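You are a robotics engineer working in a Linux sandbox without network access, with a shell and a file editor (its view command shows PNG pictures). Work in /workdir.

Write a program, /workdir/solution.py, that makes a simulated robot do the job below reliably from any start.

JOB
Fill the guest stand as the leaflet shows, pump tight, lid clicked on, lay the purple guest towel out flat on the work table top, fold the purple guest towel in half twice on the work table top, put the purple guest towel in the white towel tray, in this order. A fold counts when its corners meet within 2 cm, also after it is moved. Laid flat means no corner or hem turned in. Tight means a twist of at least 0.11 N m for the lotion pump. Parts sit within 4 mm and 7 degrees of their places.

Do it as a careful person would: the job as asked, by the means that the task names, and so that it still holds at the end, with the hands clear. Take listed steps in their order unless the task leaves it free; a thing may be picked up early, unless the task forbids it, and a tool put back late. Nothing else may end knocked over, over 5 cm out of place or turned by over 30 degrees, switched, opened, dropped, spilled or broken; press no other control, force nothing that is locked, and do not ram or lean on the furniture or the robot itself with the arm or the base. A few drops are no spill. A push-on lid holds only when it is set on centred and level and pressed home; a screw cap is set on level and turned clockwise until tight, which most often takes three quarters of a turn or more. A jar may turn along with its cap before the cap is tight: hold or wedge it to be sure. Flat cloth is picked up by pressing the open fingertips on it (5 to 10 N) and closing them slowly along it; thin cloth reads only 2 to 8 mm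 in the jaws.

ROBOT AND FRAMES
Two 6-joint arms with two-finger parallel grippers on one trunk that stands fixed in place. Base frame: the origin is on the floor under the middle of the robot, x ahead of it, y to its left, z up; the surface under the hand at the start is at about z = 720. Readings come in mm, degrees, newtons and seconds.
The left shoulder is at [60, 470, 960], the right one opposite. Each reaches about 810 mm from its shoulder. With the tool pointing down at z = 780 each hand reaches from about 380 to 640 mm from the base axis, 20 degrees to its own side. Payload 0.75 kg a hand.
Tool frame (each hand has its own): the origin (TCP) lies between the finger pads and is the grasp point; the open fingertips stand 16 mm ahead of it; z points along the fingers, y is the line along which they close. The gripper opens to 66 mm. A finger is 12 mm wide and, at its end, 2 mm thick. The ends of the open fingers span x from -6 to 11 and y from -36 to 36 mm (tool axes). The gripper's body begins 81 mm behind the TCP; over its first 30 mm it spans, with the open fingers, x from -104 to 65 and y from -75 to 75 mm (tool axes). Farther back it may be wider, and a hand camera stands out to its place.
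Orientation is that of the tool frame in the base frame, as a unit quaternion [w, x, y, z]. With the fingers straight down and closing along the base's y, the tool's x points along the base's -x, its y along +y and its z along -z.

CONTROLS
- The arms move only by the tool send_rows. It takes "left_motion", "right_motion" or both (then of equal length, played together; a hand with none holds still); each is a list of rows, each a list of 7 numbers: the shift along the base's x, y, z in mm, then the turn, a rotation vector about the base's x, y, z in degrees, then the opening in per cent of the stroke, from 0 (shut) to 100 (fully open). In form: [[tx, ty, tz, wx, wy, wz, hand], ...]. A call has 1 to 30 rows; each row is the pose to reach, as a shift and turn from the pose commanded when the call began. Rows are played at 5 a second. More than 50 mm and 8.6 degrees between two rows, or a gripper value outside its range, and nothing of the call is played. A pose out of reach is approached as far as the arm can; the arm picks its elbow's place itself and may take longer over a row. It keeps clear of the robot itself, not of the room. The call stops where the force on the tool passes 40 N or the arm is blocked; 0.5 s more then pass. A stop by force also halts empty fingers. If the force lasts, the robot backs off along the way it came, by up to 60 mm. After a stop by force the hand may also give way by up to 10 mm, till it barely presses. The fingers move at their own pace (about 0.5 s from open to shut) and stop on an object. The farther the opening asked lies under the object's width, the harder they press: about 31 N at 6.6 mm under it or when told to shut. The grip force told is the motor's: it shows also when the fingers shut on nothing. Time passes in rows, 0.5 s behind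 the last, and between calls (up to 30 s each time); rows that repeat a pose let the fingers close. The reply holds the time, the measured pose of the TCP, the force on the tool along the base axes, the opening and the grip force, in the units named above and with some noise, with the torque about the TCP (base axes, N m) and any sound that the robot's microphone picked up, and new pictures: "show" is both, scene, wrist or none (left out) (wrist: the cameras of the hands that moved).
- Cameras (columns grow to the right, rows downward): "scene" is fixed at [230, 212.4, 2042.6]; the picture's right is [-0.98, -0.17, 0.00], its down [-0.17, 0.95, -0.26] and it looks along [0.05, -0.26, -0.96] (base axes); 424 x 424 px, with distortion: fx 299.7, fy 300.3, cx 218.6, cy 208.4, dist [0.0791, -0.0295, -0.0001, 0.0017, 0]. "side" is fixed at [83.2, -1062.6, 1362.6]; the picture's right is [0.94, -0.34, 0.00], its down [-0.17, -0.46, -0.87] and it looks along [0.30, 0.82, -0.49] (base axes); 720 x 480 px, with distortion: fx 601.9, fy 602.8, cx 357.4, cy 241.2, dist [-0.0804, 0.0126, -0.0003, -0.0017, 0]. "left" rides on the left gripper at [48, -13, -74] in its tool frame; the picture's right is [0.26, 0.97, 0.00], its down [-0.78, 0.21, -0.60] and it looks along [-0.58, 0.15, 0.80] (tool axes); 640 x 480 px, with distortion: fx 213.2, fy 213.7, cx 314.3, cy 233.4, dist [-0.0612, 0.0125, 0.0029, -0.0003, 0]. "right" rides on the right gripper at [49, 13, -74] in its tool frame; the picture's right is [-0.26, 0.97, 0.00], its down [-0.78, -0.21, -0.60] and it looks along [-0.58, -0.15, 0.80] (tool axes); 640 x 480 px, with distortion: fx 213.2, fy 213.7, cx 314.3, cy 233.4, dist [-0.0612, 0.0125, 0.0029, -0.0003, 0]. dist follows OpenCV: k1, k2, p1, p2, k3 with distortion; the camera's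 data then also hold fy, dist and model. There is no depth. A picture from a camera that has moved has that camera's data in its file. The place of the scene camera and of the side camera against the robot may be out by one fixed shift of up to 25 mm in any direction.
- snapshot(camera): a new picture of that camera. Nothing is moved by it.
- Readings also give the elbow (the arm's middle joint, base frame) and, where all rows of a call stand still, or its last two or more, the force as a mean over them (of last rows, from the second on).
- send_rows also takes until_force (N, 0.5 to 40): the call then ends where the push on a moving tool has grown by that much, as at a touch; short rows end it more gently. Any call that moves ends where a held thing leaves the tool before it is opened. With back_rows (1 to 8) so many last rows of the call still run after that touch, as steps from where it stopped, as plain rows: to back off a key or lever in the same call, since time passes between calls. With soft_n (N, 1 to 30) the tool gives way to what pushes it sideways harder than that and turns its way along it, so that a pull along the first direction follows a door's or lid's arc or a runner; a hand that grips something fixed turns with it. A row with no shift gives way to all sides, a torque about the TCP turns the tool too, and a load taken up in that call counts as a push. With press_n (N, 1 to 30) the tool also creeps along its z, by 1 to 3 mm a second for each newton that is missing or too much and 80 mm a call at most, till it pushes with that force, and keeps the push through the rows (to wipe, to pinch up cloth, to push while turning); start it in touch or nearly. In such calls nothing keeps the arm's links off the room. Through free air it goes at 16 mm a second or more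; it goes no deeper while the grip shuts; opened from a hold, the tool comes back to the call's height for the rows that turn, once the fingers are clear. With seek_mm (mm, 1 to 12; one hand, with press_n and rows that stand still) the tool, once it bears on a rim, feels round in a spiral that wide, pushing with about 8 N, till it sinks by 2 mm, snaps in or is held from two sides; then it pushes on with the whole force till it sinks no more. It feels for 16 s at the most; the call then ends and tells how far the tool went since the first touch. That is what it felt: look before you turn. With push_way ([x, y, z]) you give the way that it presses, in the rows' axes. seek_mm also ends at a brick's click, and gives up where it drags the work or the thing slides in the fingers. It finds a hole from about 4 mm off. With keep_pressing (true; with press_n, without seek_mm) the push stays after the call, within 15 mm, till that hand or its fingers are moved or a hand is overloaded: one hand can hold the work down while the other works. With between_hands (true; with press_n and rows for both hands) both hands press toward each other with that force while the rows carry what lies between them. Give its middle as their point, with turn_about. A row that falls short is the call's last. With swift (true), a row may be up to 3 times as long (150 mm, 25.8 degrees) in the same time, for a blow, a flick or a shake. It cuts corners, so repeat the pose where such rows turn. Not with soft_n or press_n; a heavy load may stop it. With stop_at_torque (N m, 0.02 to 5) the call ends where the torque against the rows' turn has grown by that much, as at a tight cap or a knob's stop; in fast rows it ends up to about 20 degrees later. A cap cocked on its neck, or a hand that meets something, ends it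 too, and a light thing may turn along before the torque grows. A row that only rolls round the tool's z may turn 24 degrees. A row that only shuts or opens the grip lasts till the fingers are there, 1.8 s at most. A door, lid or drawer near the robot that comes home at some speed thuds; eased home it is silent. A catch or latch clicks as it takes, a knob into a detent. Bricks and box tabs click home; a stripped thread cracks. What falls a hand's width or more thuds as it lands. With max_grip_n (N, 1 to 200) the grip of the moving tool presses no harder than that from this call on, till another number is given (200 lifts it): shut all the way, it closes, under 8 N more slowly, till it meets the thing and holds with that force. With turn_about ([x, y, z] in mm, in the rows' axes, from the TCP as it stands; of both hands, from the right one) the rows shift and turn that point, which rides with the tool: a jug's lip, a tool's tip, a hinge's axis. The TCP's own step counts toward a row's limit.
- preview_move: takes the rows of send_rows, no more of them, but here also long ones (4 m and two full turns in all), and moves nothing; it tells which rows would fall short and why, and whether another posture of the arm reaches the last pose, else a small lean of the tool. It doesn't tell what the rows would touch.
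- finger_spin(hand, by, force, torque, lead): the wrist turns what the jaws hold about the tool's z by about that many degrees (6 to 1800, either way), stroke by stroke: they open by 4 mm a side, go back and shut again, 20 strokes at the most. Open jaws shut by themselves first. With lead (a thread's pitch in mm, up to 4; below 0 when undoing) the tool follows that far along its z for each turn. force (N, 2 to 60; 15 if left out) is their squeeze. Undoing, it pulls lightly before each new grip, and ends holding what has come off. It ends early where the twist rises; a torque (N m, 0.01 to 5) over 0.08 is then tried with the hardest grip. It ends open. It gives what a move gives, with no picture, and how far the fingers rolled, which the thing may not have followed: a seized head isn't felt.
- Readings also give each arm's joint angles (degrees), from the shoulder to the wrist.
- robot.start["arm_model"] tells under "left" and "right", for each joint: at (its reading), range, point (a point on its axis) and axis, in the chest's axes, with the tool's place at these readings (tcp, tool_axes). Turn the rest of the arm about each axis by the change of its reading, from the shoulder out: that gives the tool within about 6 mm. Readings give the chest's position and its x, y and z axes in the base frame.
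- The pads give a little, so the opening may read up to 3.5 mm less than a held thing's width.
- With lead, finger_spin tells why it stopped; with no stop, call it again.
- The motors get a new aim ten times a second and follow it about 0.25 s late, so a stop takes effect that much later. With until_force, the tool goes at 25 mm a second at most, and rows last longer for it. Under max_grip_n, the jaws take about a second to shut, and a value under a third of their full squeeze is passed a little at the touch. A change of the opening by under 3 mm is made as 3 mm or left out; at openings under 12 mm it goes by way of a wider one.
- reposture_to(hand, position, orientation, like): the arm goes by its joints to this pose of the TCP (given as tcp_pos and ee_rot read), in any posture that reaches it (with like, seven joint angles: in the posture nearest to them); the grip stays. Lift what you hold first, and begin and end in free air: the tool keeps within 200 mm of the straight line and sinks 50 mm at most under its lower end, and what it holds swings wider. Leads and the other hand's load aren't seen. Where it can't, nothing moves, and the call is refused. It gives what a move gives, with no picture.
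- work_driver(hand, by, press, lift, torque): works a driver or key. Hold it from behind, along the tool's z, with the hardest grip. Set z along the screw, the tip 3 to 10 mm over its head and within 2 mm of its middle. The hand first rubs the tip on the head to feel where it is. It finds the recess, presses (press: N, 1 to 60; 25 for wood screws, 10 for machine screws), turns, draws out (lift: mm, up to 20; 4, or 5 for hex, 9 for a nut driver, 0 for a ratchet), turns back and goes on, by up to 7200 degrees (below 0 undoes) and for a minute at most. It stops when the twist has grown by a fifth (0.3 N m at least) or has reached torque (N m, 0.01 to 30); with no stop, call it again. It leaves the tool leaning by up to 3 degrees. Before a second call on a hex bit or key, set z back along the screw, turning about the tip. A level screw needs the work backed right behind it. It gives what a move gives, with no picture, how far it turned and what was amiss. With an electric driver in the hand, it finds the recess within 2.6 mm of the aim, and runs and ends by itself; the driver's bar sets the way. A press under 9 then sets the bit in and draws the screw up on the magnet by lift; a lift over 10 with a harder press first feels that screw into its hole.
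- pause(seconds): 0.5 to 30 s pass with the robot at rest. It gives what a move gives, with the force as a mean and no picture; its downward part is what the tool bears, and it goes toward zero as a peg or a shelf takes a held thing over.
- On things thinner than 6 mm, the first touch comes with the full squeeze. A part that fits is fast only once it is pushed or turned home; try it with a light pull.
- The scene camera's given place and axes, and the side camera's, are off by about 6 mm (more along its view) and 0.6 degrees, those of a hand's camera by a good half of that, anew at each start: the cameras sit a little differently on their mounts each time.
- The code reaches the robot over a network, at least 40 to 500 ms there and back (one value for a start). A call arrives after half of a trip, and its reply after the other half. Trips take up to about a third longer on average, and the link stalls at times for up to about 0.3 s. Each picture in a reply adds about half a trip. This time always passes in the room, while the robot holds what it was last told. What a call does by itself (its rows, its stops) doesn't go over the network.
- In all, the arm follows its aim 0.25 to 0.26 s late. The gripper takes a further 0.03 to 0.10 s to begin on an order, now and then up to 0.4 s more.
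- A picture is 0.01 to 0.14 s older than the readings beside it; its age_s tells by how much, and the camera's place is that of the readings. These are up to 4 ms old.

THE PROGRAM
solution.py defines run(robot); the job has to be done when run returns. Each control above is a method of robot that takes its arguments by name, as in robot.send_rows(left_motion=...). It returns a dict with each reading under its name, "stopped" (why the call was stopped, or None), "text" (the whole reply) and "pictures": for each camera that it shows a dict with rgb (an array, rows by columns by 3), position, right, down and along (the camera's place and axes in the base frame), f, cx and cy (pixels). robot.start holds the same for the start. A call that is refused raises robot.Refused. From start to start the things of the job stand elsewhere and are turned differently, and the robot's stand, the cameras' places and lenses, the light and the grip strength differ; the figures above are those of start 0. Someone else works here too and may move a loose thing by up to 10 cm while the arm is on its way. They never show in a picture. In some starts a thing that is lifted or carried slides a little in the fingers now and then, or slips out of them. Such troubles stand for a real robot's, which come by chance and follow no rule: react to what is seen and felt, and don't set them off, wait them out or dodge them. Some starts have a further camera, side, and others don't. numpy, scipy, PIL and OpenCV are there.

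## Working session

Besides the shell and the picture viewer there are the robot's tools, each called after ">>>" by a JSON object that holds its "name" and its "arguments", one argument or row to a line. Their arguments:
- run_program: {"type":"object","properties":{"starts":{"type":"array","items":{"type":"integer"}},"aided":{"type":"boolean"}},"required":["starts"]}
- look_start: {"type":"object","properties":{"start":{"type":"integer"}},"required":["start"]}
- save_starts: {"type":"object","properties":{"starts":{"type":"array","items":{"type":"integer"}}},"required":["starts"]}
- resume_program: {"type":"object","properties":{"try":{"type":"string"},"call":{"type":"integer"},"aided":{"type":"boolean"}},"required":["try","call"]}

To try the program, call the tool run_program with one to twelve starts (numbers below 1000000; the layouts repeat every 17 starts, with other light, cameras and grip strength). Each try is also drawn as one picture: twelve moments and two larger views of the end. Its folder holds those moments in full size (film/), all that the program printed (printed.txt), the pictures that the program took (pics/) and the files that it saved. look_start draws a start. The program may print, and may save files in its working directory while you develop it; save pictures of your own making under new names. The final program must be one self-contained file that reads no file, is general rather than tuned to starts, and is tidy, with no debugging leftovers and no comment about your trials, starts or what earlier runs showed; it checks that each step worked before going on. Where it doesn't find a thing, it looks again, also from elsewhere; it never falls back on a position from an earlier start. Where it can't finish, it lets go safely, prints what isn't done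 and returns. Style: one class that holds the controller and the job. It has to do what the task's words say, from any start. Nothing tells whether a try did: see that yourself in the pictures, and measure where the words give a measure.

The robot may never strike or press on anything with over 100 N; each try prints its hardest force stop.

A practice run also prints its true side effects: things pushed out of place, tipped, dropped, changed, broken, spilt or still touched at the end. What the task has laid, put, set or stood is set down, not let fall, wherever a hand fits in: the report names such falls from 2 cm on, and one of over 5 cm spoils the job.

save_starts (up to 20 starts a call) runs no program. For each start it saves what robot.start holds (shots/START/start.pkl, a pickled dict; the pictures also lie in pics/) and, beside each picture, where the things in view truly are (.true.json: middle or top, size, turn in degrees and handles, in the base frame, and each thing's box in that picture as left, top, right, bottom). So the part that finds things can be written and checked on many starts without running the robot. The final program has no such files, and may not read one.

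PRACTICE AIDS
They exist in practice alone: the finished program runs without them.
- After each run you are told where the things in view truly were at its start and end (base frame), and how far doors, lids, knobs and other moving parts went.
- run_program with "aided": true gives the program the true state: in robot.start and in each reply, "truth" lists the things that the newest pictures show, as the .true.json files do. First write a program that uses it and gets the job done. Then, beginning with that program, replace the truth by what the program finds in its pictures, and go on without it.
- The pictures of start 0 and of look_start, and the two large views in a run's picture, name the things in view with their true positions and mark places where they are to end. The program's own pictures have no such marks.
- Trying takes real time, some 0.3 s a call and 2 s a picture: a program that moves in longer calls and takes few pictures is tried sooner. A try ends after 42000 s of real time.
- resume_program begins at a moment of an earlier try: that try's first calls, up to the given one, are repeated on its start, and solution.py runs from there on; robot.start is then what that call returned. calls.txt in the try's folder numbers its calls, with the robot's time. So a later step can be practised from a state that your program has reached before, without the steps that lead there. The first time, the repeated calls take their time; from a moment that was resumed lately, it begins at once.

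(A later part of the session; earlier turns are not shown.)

```bash
cd /workdir/dev; ls; wc -l *.py | tail -80 | sort -n | tail -15; cat job_towel.py
```

```text
arms.py
both.sh
build.py
cloth.py
core.py
dv.py
e1.py
e10.py
e11.py
e12.py
e13.py
e14.py
e15.py
e2.py
e3.py
e4.py
e5.py
e6.py
e7.py
e8.py
e9.py
ed.py
hooks.py
job_base.py
job_stand.py
job_towel.py
job_towel_old.txt
lg.py
lib.py
mock.py
mount.pkl
replay.py
shapes.py
sm.py
stops.py
t1.py
t10.py
t11.py
t12.py
t13.py
t14.py
t15.py
t16.py
t17.py
t18.py
t19.py
t2.py
t20.py
t21.py
t22.py
t23.py
t24.py
t25.py
t26.py
t27.py
t28.py
t29.py
t3.py
t30.py
t31.py
t32.py
t33.py
t34.py
t35.py
t36.py
t37.py
t38.py
t39.py
t4.py
t40.py
t41.py
t42.py
t43.py
t44.py
t45.py
t46.py
t47.py
t48.py
t49.py
t5.py
t50.py
t51.py
t52.py
t53.py
t54.py
t55.py
t56.py
t6.py
t7.py
t8.py
t9.py
things.py
vis0.py
    31 t21.py
    32 mock.py
    33 e5.py
    33 vis0.py
    38 t7.py
    41 t28.py
    44 t6.py
    54 hooks.py
    84 shapes.py
   221 things.py
   278 job_base.py
   411 job_towel.py
   627 job_stand.py
  2035 lib.py
  5435 total

    # ------------------------------------------------------------ seeing and taking cloth

    def stand_by(self, hand):
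        goal = tool_at([330, 360 * SIDE[hand], TABLE + 260], tool_axes())
        if np.linalg.norm(offset(goal, self.pose(hand))) > 20:
            self.travel(hand, goal, STROKE)

    def free_band(self, depth=SHORT):
        """Where the towel's near edge belongs, and the right and left ends of the free table behind it."""
        near = max(PEDESTAL[0] + 74, self.top_of('blue tray')[:, 0].min() - 10)
        tops = [np.r_[self.top_of('blue tray', 8), self.top_of('stand', 8)], self.top_of('white tray', 8)]
        right, left = (top[(top[:, 0] > near - 15) & (top[:, 0] < near + depth + 35), 1] for top in tops)
        return near, right.max(initial=-400), left.min(initial=400)

    def towel_place(self):
        """The middle of the towel's near edge when it lies flat between the trays, with room for a finger on its left."""
        near, right, left = self.free_band()
        spare = left - right - LONG
        return np.array([near, right + LONG / 2 + np.clip(spare - 48, min(18, spare / 2), 45)])

    def see_towel(self, hand, point, level=TABLE + 3):
        """The towel's outline and corners, from as many views as it takes to see all of it."""
        self.stand_by(OTHER[hand])
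        views, spot = [], np.array(point[:2])
        for heading in (0, 0, 25, -25, 50):
            views.append(self.look_down(hand, np.clip(spot, [270, -400], [600, 400]), 350, heading * -SIDE[hand]))
            outline, unsure = towel_outline(views, level)
            if len(outline) > 100 and not unsure.any():
                break
            if len(outline) > 100:
                spot = outline[np.argmax(sum(np.roll(unsure, k) * (40 - abs(k)) for k in range(-39, 40)))] - [10, 0]
            else:
                spot = point[:2] + turn([0, 0, 100 * len(views)])[:2, 0] * 130
        if len(outline) < 100:
            raise Trouble('the towel was not found')
        views[-1].tag = len(views)
        show_corners(outline, corners_of(outline, unsure)); peek(self, self.robot, 'seen')
        return outline, corners_of(outline, unsure)

    def see_corner(self, hand, point, within):
        """The corner that the hand's camera shows nearest to point, or None."""
        corners = [c for c in corners_of(*towel_outline([self.look(hand)])) if np.linalg.norm(c.point - point) < within]
        return min(corners, key=lambda c: np.linalg.norm(c.point - point), default=None)

    def see_edge(self, point, outward, level):
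        """From above it, the towel's edge near point that faces outward: its middle and which way it faces."""
        for height, ahead in ((150, 0), (190, 40), (190, -40)):
            spot = np.r_[point + ahead * outward, TABLE + height]
            self.travel('left', self.aloft('left', spot, angle_of(outward) - 90), STROKE, show=True)
            seen = towel_outline([self.look('left')], level)
            edge = edge_of(*seen, point, outward, 40)
            if edge:
                return middle_of(*seen, *edge), edge[1]
        raise Trouble("the towel's edge was not found")

    def cloth_grasp(self, hand, point, heading, leeway, opening=40, points=()):
        """The pose with both fingertips down on point that closes about across heading; None if there is none."""
        bearing, options = self.bearing(hand, point), []
        points = np.concatenate([self.obstacles(), self.top_of('blue tray', 8.0), np.reshape(points, (-1, 3))])
        points[points[:, 0] <= PEDESTAL[0]] += [12, 0, 12]
        if point[0] < self.free_band()[0] - 35:
            return None
        for way in heading + np.arange(-180, 180, 15):
            off, outward = abs(wrap(way - heading, 180)), abs(wrap(way - bearing))
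            cost = off / leeway + outward / 90 + 1.5 * (abs(wrap(way - heading)) > 90)
            options += [(cost + abs(lean) / 15, way, lean) for lean in range(-24, 41, 4) if off <= 3 * leeway and outward < 150]
        for _, way, lean in sorted(options):
            pose = tool_at(np.r_[point[:2], TABLE + 3], tool_axes(way, lean))
            if self.reach(hand, apply(pose, [0, 0, -200])) < 610 and room_between(hand_boxes(hand, opening), lifted(pose, 5), points) > 5 \
                    and all(self.room_in_joints(hand, lifted(pose, up)) > 3 for up in (-10, 70)):
                return pose
        return None

    def corner_grasp(self, hand, corner, toward, points=()):
        """A grasp for a corner: on the hem that leads toward a point if it lies clean, else round its tip, else farther along."""
        along, across = sorted(corner.edges, key=lambda edge: edge @ (corner.point - toward))
        across = unit(across - across @ along * along)
        options = [(inset * along + 12 * across, along, 10 + inset / 8) for inset in (INSET, 35, 60, 85)]
        options.insert(1, (17 * corner.inward, corner.inward, 25))
        for shift, way, leeway in options[int(abs(corner.angle - 90) > 20 or corner.flaw > 7):]:
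            grasp = self.cloth_grasp(hand, corner.point + shift, angle_of(way), leeway, points=points)
            if grasp is not None:
                return grasp
        return None

    def aloft(self, hand, point, heading):
        """The pose with the fingertips at point that leans away from the shoulder as little as its reach allows."""
        out = turn([0, 0, self.bearing(hand, point)])
        for lean in range(0, 90, 4):
            pose = tool_at(point, turn(-lean * out[:, 1]) @ tool_axes(heading))
            if self.room_in_joints(hand, pose) > 6:
                break
        return pose

    def reach(self, hand, point):
        return np.linalg.norm(point[..., :2] - self.arm[hand]['points'][0][:2], axis=-1)

    def tips(self, hand):
        return apply(self.pose(hand), TIP)

    def span(self):
        return np.linalg.norm(self.tips('left') - self.tips('right'))

    def pinch(self, hand, grasp, opening, force, rise=12.0):
        """Press the open fingertips on the cloth, close them along it and lift; gives the thickness held.

        The farther the arm reaches, the softer it is."""
        self.move(hand, lifted(grasp, rise + 2), opening, speed=80)
        self.settle(hand, lifted(grasp, rise), 3.0, 2)
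        aim = self.pressing(hand, grasp[:3, 3] + [0, 0, 2], force * (self.reach(hand, grasp[:3, 3]) / 480) ** 1.5)
        self.move(hand, frame(aim, grasp[:3, :3]), speed=20, touch=True, show=True)
        say('  pressed', hand, round(heading_of(grasp)), round(np.degrees(np.arccos(-grasp[2, 2]))), self.tips(hand) - apply(grasp, TIP), self.reply[hand + '_force'])
        self.grip({hand: 0}, int(opening / 4.4))
        self.move(hand, lifted(self.pose(hand), 20), speed=40, show=True)
        say('  closed', self.gap(hand))
        return self.gap(hand)

    def take_corner(self, hand, corner, toward):
        """Pinch up a corner, by sight; gives how far from it the grasp lies."""
        for force in (10, 13, 16):
            other = hand_points(OTHER[hand], self.pose(OTHER[hand]))
            grasp = self.corner_grasp(hand, corner, toward, other)
            if grasp is None:
                break
            self.travel(hand, lifted(grasp, 75), STROKE, show=True)
            corner = self.see_corner(hand, corner.point, 45)
            grasp = corner and self.corner_grasp(hand, corner, toward, other)
            if grasp is None:
                break
            if self.pinch(hand, grasp, 40, force) > THIN:
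                return np.linalg.norm(apply(grasp, TIP)[:2] - corner.point)
        raise Trouble('a corner of the towel could not be taken')

    def lead(self, stops, headings, opening=None, **options):
        """Move fingertips through stops (x, y, height over the table); unless they are to open, they must keep the cloth."""
        for first in (0, -1):
            paths = {hand: [self.aloft(hand, np.add(stop, [0, 0, TABLE]), headings[hand]) for stop in stops[hand][first:]] for hand in stops}
            stopped = self.glide(paths, opening and dict.fromkeys(stops, opening), **{'speed': 80, **options})
            if not opening and min(map(self.gap, stops)) < THIN:
                raise Slipped('the towel slipped')
            if not stopped:
                return
        raise Trouble(f'an arm was stopped: {stopped}')

    def release(self, points, headings, way, opening):
        """Open the fingers at points while they go on this way, so that they stroke the hem out and drag nothing back."""
        def stops(*steps):
            return {hand: [point + np.r_[ahead * way, rise] for ahead, rise in steps] for hand, point in points.items()}

        self.lead(stops((opening / 2 - 4, 0)), headings, opening, speed=20)
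        self.lead(stops((33, 8), (33, 80)), headings, opening, speed=50, show=True)

    def put_down(self):
        """Lower whatever cloth the hands hold onto the table, and let go of it."""
        shut, near = [hand for hand in HANDS if self.opening[hand] == 0], self.towel_place()
        high = {hand: np.r_[np.clip(self.tips(hand)[:2] - near, [50, -140], [120, 140]) + near, TABLE + 30]
                for hand in shut if self.gap(hand) > THIN and self.tips(hand)[2] > TABLE + 50}
        if high:
            self.glide({hand: self.aloft(hand, high[hand], self.heading(hand)) for hand in high}, speed=60)
        for hand in shut:
            self.grip({hand: 45})
            self.move(hand, lifted(self.pose(hand), 80))

    # ------------------------------------------------------------ laying the towel out

    def hands_for(self, ends):
        """Which hand best takes which of two corners, and how far from them both the grasps lie; None if there is no way."""
        options = [(np.inf, None)]
        for left, right in (pair for pair in (ends, ends[::-1]) if pair[0].point[1] > pair[1].point[1] - 40):
            first = self.corner_grasp('left', left, right.point)
            if first is not None:
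                taken = np.concatenate([hand_points('left', lifted(first, up)) for up in (-60, 0, 40)]) - [0, 15, 0]
                second = self.corner_grasp('right', right, left.point, taken)
                if second is not None:
                    miss = np.linalg.norm(apply(first, TIP)[:2] - left.point) + np.linalg.norm(apply(second, TIP)[:2] - right.point)
                    options.append((miss + (right.point[1] - left.point[1]) / 100, {'left': left, 'right': right}))
        return min(options, key=lambda option: option[0])

    def take_pair(self, pair):
        """Pinch up a corner with each hand; gives how far from them both the grasps lie."""
        waiting = np.clip(pair['right'].point - [0, 70], [300, -400], [520, -250])
        self.travel('right', self.aloft('right', np.r_[waiting, TABLE + 230], 50))
        return sum(self.take_corner(hand, pair[hand], pair[OTHER[hand]].point) for hand in HANDS)

    def spread(self):
        """With the towel in both hands: lift it, pull it taut and draw it down onto the table, toward the robot.

        Each hand faces along the hem about as it did when it took it, so that no corner is twisted. Gives the length
        of cloth between the hands."""
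        def both(*stops):
            return {hand: [np.r_[near + [ahead, SIDE[hand] * width / 2], height] for ahead, width, height in stops] for hand in HANDS}

        near, span, headings, lifts = self.towel_place(), np.clip(self.span() - 50, 215, 280), {}, {}
        for hand in HANDS:
            away = abs(wrap(self.heading(hand) - angle_of(self.tips(OTHER[hand]) - self.tips(hand)))) > 100
            headings[hand], bearing = SIDE[hand] * (50 if away else -50), self.bearing(hand, self.tips(hand))
            halfway = (bearing + wrap(self.heading(hand) - bearing) + headings[hand]) / 2
            lifts[hand] = [lifted(self.pose(hand), 60), self.aloft(hand, self.tips(hand) + [0, SIDE[hand] * max(0, 130 - self.span() / 2), 130], halfway)]
        self.glide(lifts)
        self.lead(both((160, span, 340), (160, span + 10, 340)), headings, speed=100)
        for span in np.arange(span + 25, 385, 15):
            before = self.span()
            self.lead(both((160, span, 340)), headings, speed=40, touch=True)
            say('  span', round(span), round(self.span() - before, 1), self.gap('left'), self.gap('right'))
            if self.span() - before < 9.8:
                break
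        peek(self, self.robot, 'taut %s %.0f' % (list(headings.values()), self.span()))
        span = self.span() - 8
        hang, last = min(LONG - 25, SHORT * LONG / (span + 55)), min(span, LONG - 2 * INSET)
        headings = {hand: FACING[hand] if span > SHORT and headings[hand] * FACING[hand] > 0 else headings[hand] for hand in HANDS}
        self.lead(both((370, span, hang + 25)), headings)
        self.call('pause', seconds=1)
        self.lead(both((75, span, 50), (28, last, 12)), headings, show=True)
        peek(self, self.robot, 'laid')
        self.release({hand: stops[0] for hand, stops in both((28, last, 12)).items()}, headings, np.array([-0.3, 0]), 30)
        return span

    def draw_out(self, corners):
        """Let the towel hang by the first corner that can be had, and draw it down across the table so that others show."""
        hand, corner = next(((hand, corner) for corner in corners for hand in HANDS[::-1]
                             if self.corner_grasp(hand, corner, corner.point) is not None), (None, None))
        if not hand:
            raise Trouble('no corner of the towel can be taken')
        near, side = self.towel_place(), SIDE[hand]
        self.stand_by(OTHER[hand])
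        self.take_corner(hand, corner, corner.point)
        self.move(hand, lifted(self.pose(hand), 100))
        stops = [np.r_[near + [ahead, side * across], height] for ahead, across, height in ((190, -130, 430), (90, 150, 12))]
        self.lead({hand: stops[:1]}, FACING, speed=100)
        self.call('pause', seconds=1.5)
        self.lead({hand: stops[1:]}, FACING)
        self.release({hand: stops[1]}, FACING, np.zeros(2), 36)

    def flatten(self):
        """Lay the towel out flat between the trays; gives its far corners.

        It takes a long hem to do so. Once that is found it is kept; after a short hem or a diagonal, one of the
        two corners is changed. The longer this takes, the more is left to chance."""
        def count(ends, points):
            return sum(any(np.linalg.norm(end.point - point) < 65 for point in points) for end in ends)

        def cost(ends):
            beyond, kept = np.linalg.norm(ends[0].point - ends[1].point) - LONG, count(ends, held)
            return sum(map(doubt_in, ends)) + max(beyond / 2, -beyond / 5) + keeping[kept] + \
                28 * (kept < 2 and not on_outline(outline, *ends)) + 25 * count(ends, missed) + chance.uniform(0, 8 * max(0, attempt - 4))

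        held, keeping, missed, chance = [], (0,), [], np.random.default_rng(0)
        for attempt in range(20):
            try:
                outline, corners = self.see_towel('right', self.towel_place() + [70, 0])
                far = self.far_corners(outline, corners)
                if far:
                    return far
                pair = self.best_pair([(cost(ends), ends) for ends in combinations(corners, 2)])
                if pair:
                    missed += [corner.point for corner in pair.values()]
                    length = self.take_pair(pair) + self.spread()
                    held, keeping = [self.tips(hand)[:2] for hand in HANDS], (0, 20, 0) if abs(length - LONG) < 38 else (30, 0, 30)
                    say('  length', length)
                else:
                    self.draw_out(sorted(corners, key=lambda corner: doubt_in(corner) + 25 * count([corner], missed)))
                    held = []
                missed = []
            except Trouble as trouble:
                print(trouble)
                self.put_down()
        raise Trouble('the towel would not lie flat')

    def best_pair(self, options):
        """Of (cost, two corners), the cheapest that can be taken, counting in how well; by hand, or None."""
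        least, best = np.inf, None
        for cost, ends in sorted(options, key=lambda option: option[0]):
            if cost + 8 < least and np.linalg.norm(ends[0].point - ends[1].point) > 170:
                miss, pair = self.hands_for(ends)
                if cost + miss / 4 < least:
                    least, best = cost + miss / 4, pair
        return best

    def far_corners(self, outline, corners):
        """The far corners, by hand, if the towel lies flat and crosswise with nothing turned in and can be taken there."""
        sides = rectangle_of(corners)
        if not sides or area_of(outline) < 0.96 * LONG * SHORT:
            return None
        far, lengths = sides
        say('  sides', lengths)
        if np.abs(lengths - [LONG, SHORT, LONG, SHORT]).max() > 20 or max(c.flaw for c in corners) > 8:
            return None
        for hand in HANDS:
            grasp = self.corner_grasp(hand, far[hand], far[OTHER[hand]].point)
            if grasp is None or np.linalg.norm(apply(grasp, TIP)[:2] - far[hand].point) > 25 or abs(wrap(heading_of(grasp) - FACING[hand])) > 30:
                return None
        return far

    # ------------------------------------------------------------ folding the towel and putting it away

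    def fold_lengthwise(self, far):
        """Bring the far corners onto the near ones; gives the middle of the strip's left end and which way that faces.

        The towel is first pulled taut. It folds like paper, so the hands keep square to its lower half."""
        def both(*stops):
            return {hand: [np.r_[middle + ahead * out + SIDE[hand] * span / 2 * left, height] for ahead, height in stops]
                    for hand in HANDS}, {hand: askew[hand] + angle_of(out) for hand in HANDS}

        self.take_pair(far)
        tips, span = [self.tips(hand)[:2] for hand in HANDS], self.span()
        left = unit(tips[0] - tips[1])
        out = np.array([left[1], -left[0]])
        askew = {hand: self.heading(hand) - angle_of(out) for hand in HANDS}
        middle = np.mean(tips, 0) - (SHORT - 28) * out
        middle += max(10.0, self.free_band()[0] + 12 + abs(left[0]) * LONG / 2 - middle[0]) * out
        self.lead(*both((SHORT - 28, 22), (SHORT - 75, 60), (SHORT - 125, 100)), show=True)
        for stops in (((125, 98), (78, 70)), ((25, 18),)):
            ends = [self.see_near_corner(hand, middle + SIDE[hand] * LONG / 2 * left, out, SIDE[hand] * left) for hand in HANDS]
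            peek(self, self.robot, 'top %s' % np.round(ends).tolist())
            left = unit(ends[0] - ends[1])
            out, middle = np.array([left[1], -left[0]]), np.mean(ends, 0) - STAGGER * left
            points, headings = both(*stops)
            self.lead(points, headings, speed=60, show=True)
        peek(self, self.robot, 'down')
        self.release({hand: points[hand][-1] for hand in HANDS}, headings, -out, 32)
        outline, corners = self.see_towel('right', middle + 60 * out, TABLE + 9)
        size = np.ptp(outline @ np.c_[out, left], axis=0)
        say('  strip', size)
        if abs(size[0] - 2 * HALF_STRIP) > 14 or abs(size[1] - LONG) > 28:
            raise Trouble('the first fold came out crooked')
        return ends[0] + SHORT / 4 * out, left

    def see_near_corner(self, hand, point, out, aside):
        """Where the towel's near edge and its side meet, about at point; the corner itself may be curled."""
        seen = towel_outline([self.look(hand)])
        near = edge_of(*seen, point - 55 * aside, -out, 35)
        side = near and edge_of(*seen, near[0] + 55 * (aside + out), aside, 30)
        if not side:
            raise Trouble("the towel's near corner was not seen")
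        return (near[0] @ out) * out + (side[0] @ aside) * aside

    def take_end(self, end, outward):
        """Pinch up both layers at the middle of the strip's end; gives the way along the strip."""
        for bite, force in ((BITE, 9), (BITE, 12), (BITE + 5, 14)):
            end, outward = self.see_edge(end, outward, TABLE + 6)
            grasp = self.cloth_grasp('left', end - (bite / 2 - 5) * outward, angle_of(outward) - 90, 1, bite + 10)
            if grasp is None:
                break
            if self.pinch('left', grasp, bite + 10, force, 20) > 5:
                return -outward
            self.move('left', lifted(grasp, 10), speed=40)
            self.grip({'left': 40}, 6)
            self.move('left', lifted(grasp, 60))
        raise Trouble('the folded towel could not be taken by its end')

    def fold_across(self, end, outward):
        """Bring the strip's left end onto its right end; gives the middle of the new fold and which way that faces.

        The strip is first drawn within easy reach. How high its end is lifted sets where it folds: a flap that
        is too short draws the lower half along, and is then lifted again, higher."""
        def along(*stops):
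            return {'left': [np.r_[end - back * way, height] for back, height in stops]}, {'left': angle_of(way) + 90}

        self.stand_by('right')
        way = self.take_end(end, outward)
        peek(self, self.robot, 'held')
        end = self.tips('left')[:2] + (LONG - BITE) * way
        drag = max(0.0, min(-130, self.free_band(SHORT / 2)[2] - FOLDED - 35) - end[1])
        end, height = end - drag * way, 126.0
        self.lead(*along((LONG - BITE - drag + 10, 60), (LONG - BITE - 5, 65), (245, height - 8), (175, height)), show=True)
        for _ in range(3):
            end, way = self.see_end(end, way)
            peek(self, self.robot, 'top')
            self.lead(*along((115, height - 35), (SPRING, 26)), speed=60, show=True)
            short = (self.see_end(end, way)[0] - self.tips('left')[:2]) @ way - SPRING
            say('NOTE short', round(short)); peek(self, self.robot, 'down')
            if short < 9 or height > 160:
                break
            height += 2 * short
            self.lead(*along((115, height - 20), (175, height)), show=True)
        points, heading = along((SPRING, 26))
        self.lead(points, heading, speed=60)
        self.release({'left': points['left'][0]}, heading, way, 42)
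        self.call('pause', seconds=2)
        end, way = self.see_end(end, way, TABLE + 12)
        fold, outward = self.see_edge(end - FOLDED * way, -way, TABLE + 14)
        say('  folded', (end - fold) @ way); peek(self, self.robot, 'FOLDED')
        if abs((end - fold) @ way - FOLDED) > 14:
            raise Trouble('the second fold came out crooked')
        return fold, outward

    def see_end(self, end, way, level=TABLE + 6):
        """The middle of the strip's right end and which way it faces, as the left hand sees it from where it is."""
        seen = towel_outline([self.look('left')], level)
        edge = edge_of(*seen, end, way, 45)
        if not edge:
            raise Trouble("the towel's end was not seen")
        return middle_of(*seen, *edge), edge[1]

    def draw_into_tray(self, fold, outward):
        """Take the towel by its fold and draw it over the rim into the tray; hanging, its layers would part."""
        def along(*stops):
            return {'left': [np.r_[tray[:2, 3] + ahead * way, height] for ahead, height in stops]}

        heading = angle_of(outward) - 90
        if self.pinch('left', self.aloft('left', np.r_[fold - 10 * outward, TABLE + 5], heading), 46, 0, 35) < 5.5:
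            raise Trouble('the folded towel could not be taken')
        tray = self.board('white tray')
        way = max((sign * tray[:2, k] for sign in (1, -1) for k in (0, 1)), key=lambda way: way @ (unit(tray[:2, 3] - fold) + outward))
        heading = {'left': angle_of(way) - 90}
        self.move('left', lifted(self.pose('left'), 40))
        self.lead(along((-125, 70), (-30, 70), (50, 60), (78, 45), (72, 22)), heading, speed=60, show=True)
        self.grip({'left': 34}, 4)
        self.move('left', lifted(self.pose('left'), 110), show=True)
        peek(self, self.robot, 'TRAY')
```

```bash
cd /workdir/dev; cat job_base.py; cat arms.py
```

```text
# ---------------------------------------------------------------- the job

class Trouble(Exception):
    """A step that could not be done."""


class Slipped(Trouble):
    """The load is no longer in the fingers."""


class Job:
    """Drives both arms, keeps an estimate of where they and the things are, and does the job.

    The estimate is a Kalman filter. Per arm it holds six joint offsets, a shift and a small error
    that changes with posture; per board (the stand and the trays) its place and turn on the table."""

    DRIFT = np.array([1.0, 1.0, 1.0, 0.25, 0.25, 0.25])
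    PLAY, CREEP = 0.1, 0.01

    def __init__(self, robot):
        self.robot, self.reply = robot, robot.start
        self.arm = {hand: arm_of(robot.start, hand) for hand in HANDS}
        self.q = {hand: self.arm[hand]['at'] for hand in HANDS}
        self.opening = {hand: STROKE for hand in HANDS}
        self.part = {'left': np.arange(15), 'right': 15 + np.arange(15)}
        self.part.update({name: 30 + 3 * k + np.arange(3) for k, name in enumerate(BOARDS)})
        self.state, self.cov = np.zeros(39), np.eye(39)
        self.known, self.empty = set(), {'dish', 'flask', 'mug', 'socket'}
        self.table = {hand: np.array([200.0, 160, 100]) for hand in HANDS}
        self.trail = {hand: TRAIL.copy() for hand in HANDS}
        self.trail_cov = {hand: TRAIL_SPREAD[:, None] ** 2 * np.eye(4) for hand in HANDS}
        self.aim, self.goal, self.stands, self.load, self.in_hand = {}, {}, {}, None, None
        self.mount, self.fresh, self.heard = {}, dict(robot.start['pictures']), ''
        for hand in HANDS:
            self.first_guess(hand)
            self.take(robot.start, hand)
            self.lose_aim(hand)
            self.fit_mount(hand, robot.start['pictures'][hand])

    # ------------------------------------------------------------ where the hands are

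    def first_guess(self, hand):
        """The joints may be off by degrees, but over the table the tool's place is off by millimetres only."""
        arm = self.arm[hand]
        q, _ = arm_joints(arm, frame([440, 250 if hand == 'left' else -300, 820], tool_axes()), arm['at'], 30)
        mix = np.eye(15)
        mix[6:9, :6] = -arm_pose(arm, q)[1][:3]
        spread = np.r_[[1.8] * 6, [3.5] * 3, self.DRIFT]
        self.cov[np.ix_(self.part[hand], self.part[hand])] = mix @ np.diag(spread ** 2) @ mix.T

    def reading(self, hand):
        w, x, y, z = self.reply[hand + '_ee_rot']
        return frame(self.reply[hand + '_tcp_pos'], Rotation.from_quat([x, y, z, w]).as_matrix())

    def take(self, reply, hand):
        self.reply = reply
        q, _ = arm_joints(self.arm[hand], self.reading(hand), np.array(reply[hand + '_joint angles'])[JOINTS])
        kept, drift = np.exp(-np.linalg.norm(q - self.q[hand]) / 60), self.part[hand][9:]
        self.state[drift] *= kept
        self.cov[drift] *= kept
        self.cov[:, drift] *= kept
        self.cov[drift, drift] += (1 - kept ** 2 + self.PLAY * (kept < 0.999)) * self.DRIFT ** 2
        self.cov[range(30, 39), range(30, 39)] += self.CREEP * np.tile([1, 1, 0.1], 3) * (kept < 0.999)
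        self.trail_cov[hand][:, 0, 0] += 0.002 * (kept < 0.999) + 0.25 * (1 - kept) ** 2
        self.q[hand] = q

    def error_rows(self, hand, q):
        """The rows that give, from the state, how far the tool lies from its reading at q."""
        rows = np.zeros((6, len(self.state)))
        rows[:, self.part[hand]] = np.c_[arm_pose(self.arm[hand], q)[1], np.eye(6, 3), np.eye(6)]
        return rows

    def pose(self, hand):
        """Where the tool truly is."""
        return nudged(arm_pose(self.arm[hand], self.q[hand])[0], self.error_rows(hand, self.q[hand]) @ self.state)

    def joints_for(self, hand, goal, q=None):
        """The readings at which the tool truly is at goal, and the room they leave to their limits."""
        q = self.q[hand] if q is None else q
        for _ in range(2):
            error = self.error_rows(hand, q) @ self.state
            q, room = arm_joints(self.arm[hand], nudged(goal, -error), q)
        return q, room

    def gap(self, hand):
        return self.reply[hand + '_opening']

    def push(self, hand):
        """How hard the hand presses down, in newtons."""
        return self.reply.get(hand + '_mean force', self.reply[hand + '_force'])[2]

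    # ------------------------------------------------------------ moving

    def call(self, control, **arguments):
        reply = getattr(self.robot, control)(**arguments)
        self.fresh = dict(reply.get('pictures') or {})
        self.heard += ''.join(line for line in reply['text'].splitlines() if line.startswith('heard'))
        for hand in HANDS:
            self.take(reply, hand)
        return reply

    def glide(self, paths, openings=None, speed=150.0, show=False, touch=False, pressed=False, **options):
        """Move hands through lists of true poses, together; returns why the robot stopped, or None.

        While a joint moves it is commanded ahead by as much as it trails, which is learnt on the way.
        With touch the path may end inside something, which the soft arm then presses on; pressed paths
        go on from where the last one ended and are commanded as they are."""
        paths = {hand: [self.goal[hand] if pressed else self.pose(hand)] + list(np.reshape(path, (-1, 4, 4)))
                 for hand, path in paths.items()}
        legs = np.array([[offset(b, a) for a, b in zip(path, path[1:])] for path in paths.values()])
        legs = np.maximum(np.linalg.norm(legs[..., :3], axis=2) / speed, np.linalg.norm(legs[..., 3:], axis=2) / 27)
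        knots = np.r_[0, np.cumsum(legs.max(0) + 1e-3)]
        count = int(np.ceil(5 * knots[-1] + min(2.0, 10 * knots[-1])))
        pace = np.minimum(np.minimum(np.arange(count) + 1, count - np.arange(count)), 3.0)
        times = knots[-1] * np.cumsum(pace) / pace.sum()
        commands, ends, sizes = {}, {}, dict(self.opening)
        for hand, path in paths.items():
            q, way, aims = self.q[hand], np.zeros(6), [self.aim[hand]]
            for pose in along_path(path, knots, times):
                before, q = q, self.joints_for(hand, pose, q)[0]
                way = np.clip(way + (q - before) / 0.08, -1, 1) * (not pressed)
                aims.append(self.aim_for(hand, q, way))
            ends[hand], self.goal[hand] = (aims[-1], way, self.aim_for(hand, q, 0 * way)), path[-1]
            commands[hand] = [arm_pose(self.arm[hand], aim)[0] for aim in aims + [ends[hand][2]]]
        self.opening.update(openings or {})
        for rows in np.array_split(np.arange(1, count + 2), count // 28 + 1):
            motions = {}
            for hand in paths:
                size = np.interp(rows, [0, count], [sizes[hand], self.opening[hand]]) * 100 / STROKE
                motions[hand + '_motion'] = self.rows_for([commands[hand][k] for k in np.r_[rows[0] - 1, rows]], size)
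            reply = self.call('send_rows', show='wrist' if show and rows[-1] > count else 'none', **motions, **options)
            if reply['stopped'] or 'out of reach' in reply['text']:
                self.lose_aim(*paths)
                say('  STOP', len(self.robot.log), reply['stopped'], extra(reply))
                return reply['stopped'] or 'the way is out of reach'
        for hand, (aim, way, self.aim[hand]) in ends.items():
            if not touch and np.linalg.norm(offset(self.goal[hand], self.pose(hand))[:3]) > 25:
                self.lose_aim(hand)
            elif not touch:
                self.learn_trail(hand, aim, way)
        return None

    def aim_for(self, hand, q, way):
        """The command under which the joints come to q, moving this way."""
        return q + (trail_terms(self.arm[hand], q, way) * self.trail[hand]).sum(1)

    def learn_trail(self, hand, aim, way):
        terms, cov = trail_terms(self.arm[hand], self.q[hand], way), self.trail_cov[hand]
        for j in np.flatnonzero(np.abs(way) > 0.99):
            gain = cov[j] @ terms[j] / (terms[j] @ cov[j] @ terms[j] + 0.14 ** 2)
            self.trail[hand][j] += gain * np.clip(aim[j] - self.q[hand][j] - terms[j] @ self.trail[hand][j], -1.5, 1.5)
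            cov[j] -= np.outer(gain, terms[j] @ cov[j])

    def lose_aim(self, *hands):
        """The robot has chosen the command itself; take it to lie where the arm rests."""
        for hand in hands:
            self.aim[hand], self.goal[hand] = self.aim_for(hand, self.q[hand], np.zeros(6)), self.pose(hand)
            self.trail_cov[hand][:, 0, 0] += TRAIL_SPREAD[:, 0] ** 2

    @staticmethod
    def rows_for(poses, sizes):
        """Rows that lead from the first pose through the others, within the limits on a row's length and turn."""
        rows, last = [], poses[0]
        for pose, size in zip(poses[1:], sizes):
            step = offset(pose, last)
            last = nudged(last, step / max(1.0, np.linalg.norm(step[:3]) / 49, np.linalg.norm(step[3:]) / 8.4))
            rows.append([*offset(last, poses[0]).tolist(), float(size)])
        return rows

    def move(self, hand, path, opening=None, **options):
        return self.glide({hand: path}, None if opening is None else {hand: opening}, **options)

    def settle(self, hand, goal, within=0.6, tries=4):
        """Correct the hand until it is at goal."""
        for _ in range(tries):
            error = offset(goal, self.pose(hand))
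            if np.linalg.norm(error * [1, 1, 0.5, 1, 1, 0.5]) < within:
                break
            self.move(hand, goal, speed=40)

    def grip(self, openings, rows=3, **options):
        """Change the hands' openings over so many rows, with the arms still."""
        motions = {hand + '_motion': [[0.0] * 6 + [float(s) * 100 / STROKE]
                                      for s in np.r_[np.linspace(self.opening[hand], size, rows + 1)[1:], size]]
                   for hand, size in openings.items()}
        self.opening.update(openings)
        return self.call('send_rows', **motions, **options)

    # ------------------------------------------------------------ looking

    def fit_mount(self, hand, pic):
        """Find the camera's true place on the hand from the edges of the fingers."""
        given, edges = inverse(self.reading(hand)) @ camera_pose(pic), finger_edges(self.gap(hand))
        dark = np.ones(len(edges), bool), np.tile([-1.0, 0, 0], (len(edges), 1))
        change = fit_edges(lab_image(pic['rgb']), lambda x: project(pic, nudged(given, x), edges), lambda x, c: dark,
                           np.zeros(6), [2.5] * 3 + [0.3] * 3, [24, 14, 8, 4, 2])[0]
        self.mount[hand] = nudged(given, change)

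    def look(self, hand):
        """A view from the hand's camera, with the estimate brought up to date from the boards in it."""
        pic = self.fresh.pop(hand, None) or self.robot.snapshot(camera=hand)['pictures'][hand]
        view = SimpleNamespace(pic=pic, lab=lab_image(pic['rgb']), cam=self.pose(hand) @ self.mount[hand],
                               hidden=finger_mask(pic, self.mount[hand], self.gap(hand)), hand=hand)
        colour = table_colour(pic, view.cam, view.hidden)
        if colour is not None:
            self.table[hand] = colour
        view.tint = tint_of(pic['rgb'], self.table[hand])
        view.covered = view.hidden | self.load_mask(view)
        for name in sorted(self.known):
            self.sight(view, name)
        return view

    def board(self, name):
        return board_pose(self.state[self.part[name]])

    def fit_board(self, view, name, state, cov):
        """Fit a board's outline in a view; gives the new state and covariance, the share of its edges
        that were found and how many those are."""
        rows = np.r_[self.error_rows(view.hand, self.q[view.hand]), np.eye(len(state))[self.part[name]]]
        start, spread = rows @ state, rows @ cov @ rows.T
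        read = arm_pose(self.arm[view.hand], self.q[view.hand])[0]

        def camera(x):
            return inverse(board_pose(x[6:])) @ nudged(read, x[:6]) @ self.mount[view.hand]

        chords, contrast = board_outline(name, camera(start)[:3, 3], self.empty)
        pixels = project(view.pic, camera(start), chords[:, 0])
        free = ~blocked(apply(board_pose(start[6:]), chords[:, 0]), view.cam[:3, 3], self.cylinders()) & \
            (np.linalg.norm(chords[:, 0] - camera(start)[:3, 3], axis=1) < 480)
        shown = free & (sample(1 - view.covered, pixels, cv2.BORDER_CONSTANT) > 0)
        if shown.sum() < 30:
            return state, cov, 0.0, 0
        doubt = np.sqrt(sum((project(view.pic, camera(start + 0.1 * e), chords[shown, 0]) - pixels[shown]) ** 2
                            for e in np.linalg.cholesky(spread).T).sum(1)) / 0.1
        reaches = [r for r in (30, 20, 12, 8) if r < 4 * np.median(doubt)] + [5, 3]
        x, left, seen, miss = fit_edges(view.lab, lambda x: project(view.pic, camera(x), chords),
                                        lambda x, c: (free & (sample(view.covered, c[:, 0]) == 0), contrast),
                                        start, spread, reaches)
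        if seen.sum() < 30:
            return state, cov, 0.0, 0
        gain = cov @ rows.T @ np.linalg.inv(spread)
        found = miss[seen] < 1.0
        return state + gain @ (x - start), cov - gain @ (spread - left) @ gain.T, found.mean(), found.sum()

    def adopt(self, view, state, cov):
        self.state, self.cov = state, (cov + cov.T) / 2
        view.cam = self.pose(view.hand) @ self.mount[view.hand]

    def sight(self, view, name):
        """Update the estimate from a board; where it fits poorly, the arm or the board may have shifted."""
        state, cov, share, found = self.fit_board(view, name, self.state, self.cov)
        if found and share < 0.75:
            wider, loose = self.cov.copy(), np.r_[self.part[view.hand][9:], self.part[name]]
            wider[loose, loose] += np.r_[3 * self.DRIFT, 2.5, 2.5, 0.8] ** 2
            again = self.fit_board(view, name, self.state, wider)
            if again[2] > share + 0.12:
                state, cov, share, found = again
        if share > 0.55:
            self.adopt(view, state, cov)
        elif found:
            self.find_board(view, name, 0.75, 70)

    def find_board(self, view, name, least=0.6, edges=30):
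        """Search a view for a board, wherever it stands; tells whether it was found."""
        part, fits = self.part[name], []
        for guess in board_guesses(name, view):
            state, cov = self.state.copy(), self.cov.copy()
            state[part], cov[part], cov[:, part] = guess, 0, 0
            cov[part, part] = np.array([20.0, 20.0, 6.0]) ** 2
            fits.append(self.fit_board(view, name, state, cov))
        state, cov, share, found = max(fits, key=lambda fit: fit[3])
        if share < least or found < edges:
            return False
        self.adopt(view, state, cov)
        self.known.add(name)
        return True


# ---------------------------------------------------------------- the arms

HANDS = ('left', 'right')
SIDE, OTHER = {'left': 1, 'right': -1}, {'left': 'right', 'right': 'left'}
TABLE = 720.0
STROKE = 66.0
TIP = np.array([3.7, 0.0, 14.7])                          # middle of the fingertips in the tool frame
PAD = np.array([2.0, 0.0, 14.7])                          # where a round thing's axis passes between them
PEDESTAL = (180.0, 833.0)                                 # front and top of the robot's own stand
JOINTS = [0, 1, 3, 4, 5, 6]
LEAST = np.array([-360, -360, 10, -360, 8, -360])         # the elbow and the wrist are never to be straight

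# A moving joint trails its command by: an offset, sag per load, friction, and friction per load (degrees).
TRAIL = np.array([[0, 0, 0.2, 0], [0, 1.35, 0.3, 0.5], [0, 0.7, 0.43, 0], [0, 0, 0.1, 0], [0, 0, 0.2, 0], [0, 0, 0.18, 0]])
TRAIL_SPREAD = np.array([[0.3, 0, 0.07, 0], [0.7, 0.3, 0.15, 0.2], [0.5, 0.4, 0.1, 0.1], [0.3, 0, 0.05, 0],
                         [0.4, 0, 0.07, 0], [0.3, 0, 0.07, 0]])


def arm_of(start, hand):
    model = start['arm_model'][hand]
    chest = frame(start['chest position'], np.array(start['chest axes']).T)
    tool = frame(model['tcp'], Rotation.from_matrix(np.array(model['tool_axes']).T).as_matrix())
    return {'axes': unit(np.array(model['axis'])[JOINTS]) @ chest[:3, :3].T,
            'points': apply(chest, np.array(model['point'])[JOINTS]), 'tool': chest @ tool,
            'at': np.array(model['at'])[JOINTS], 'range': np.maximum(np.array(model['range'])[JOINTS], LEAST[:, None])}


def arm_pose(arm, q):
    """The tool's pose at the joint angles q, and its change per degree of each joint."""
    pose, axes, points = np.eye(4), [], []
    for axis, point, angle in zip(arm['axes'], arm['points'], q - arm['at']):
        axes.append(pose[:3, :3] @ axis)
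        points.append(apply(pose, point))
        spin = turn(axis * angle)
        pose = pose @ frame(point - spin @ point, spin)
    pose = pose @ arm['tool']
    return pose, np.r_[np.radians(np.cross(axes, pose[:3, 3] - np.array(points))).T, np.transpose(axes)]


def trail_terms(arm, q, way):
    """Per joint, what the numbers of TRAIL are multiplied with at q, when it moves this way (-1 to 1)."""
    pose, slopes = arm_pose(arm, q)
    load = (slopes[2] + np.radians(np.cross(slopes[3:].T, -100 * pose[:3, 2]))[:, 2]) / np.radians(400)
    return np.c_[np.ones(6), load, way, way * np.abs(load)]


def arm_joints(arm, goal, q, rounds=12):
    """Joint angles near q that bring the tool to goal, and the room they leave to their limits."""
    scale = np.array([1, 1, 1, 4, 4, 4.0])
    for _ in range(rounds):
        pose, slopes = arm_pose(arm, q)
        error, slopes = offset(goal, pose) * scale, slopes * scale[:, None]
        if np.abs(error).max() < 0.02:
            return q, np.min([q - arm['range'][:, 0], arm['range'][:, 1] - q])
        step = np.linalg.solve(slopes.T @ slopes + 0.01 * np.eye(6), slopes.T @ error)
        q = q + step * min(1.0, 30 / np.abs(step).max())
    return q, -np.abs(error).max()


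def tool_axes(heading=0.0, lean=0.0, sideways=0.0):
    """Fingers down with the camera looking toward heading, then leant that way and to the left of it."""
    return turn([0, 0, heading]) @ turn([0, -lean, 0]) @ turn([sideways, 0, 0]) @ np.diag([-1.0, 1, -1])


def heading_of(pose):
    return np.degrees(np.arctan2(-pose[0, 1], pose[1, 1]))


def tool_at(point, axes, held=TIP):
    """The tool pose that brings held, a point in the tool frame, to point."""
    return frame(np.asarray(point, float) - axes @ held, axes)


def lifted(pose, height):
    return frame(pose[:3, 3] + [0, 0, height], pose[:3, :3])


def along_path(poses, knots, times):
    """Poses at the given times on the polyline through poses, which are passed at the times knots."""
    out = []
    for t in times:
        k = min(np.searchsorted(knots, t, 'right') - 1, len(poses) - 2)
        out.append(nudged(poses[k], offset(poses[k + 1], poses[k]) * (t - knots[k]) / (knots[k + 1] - knots[k])))
    return out
```

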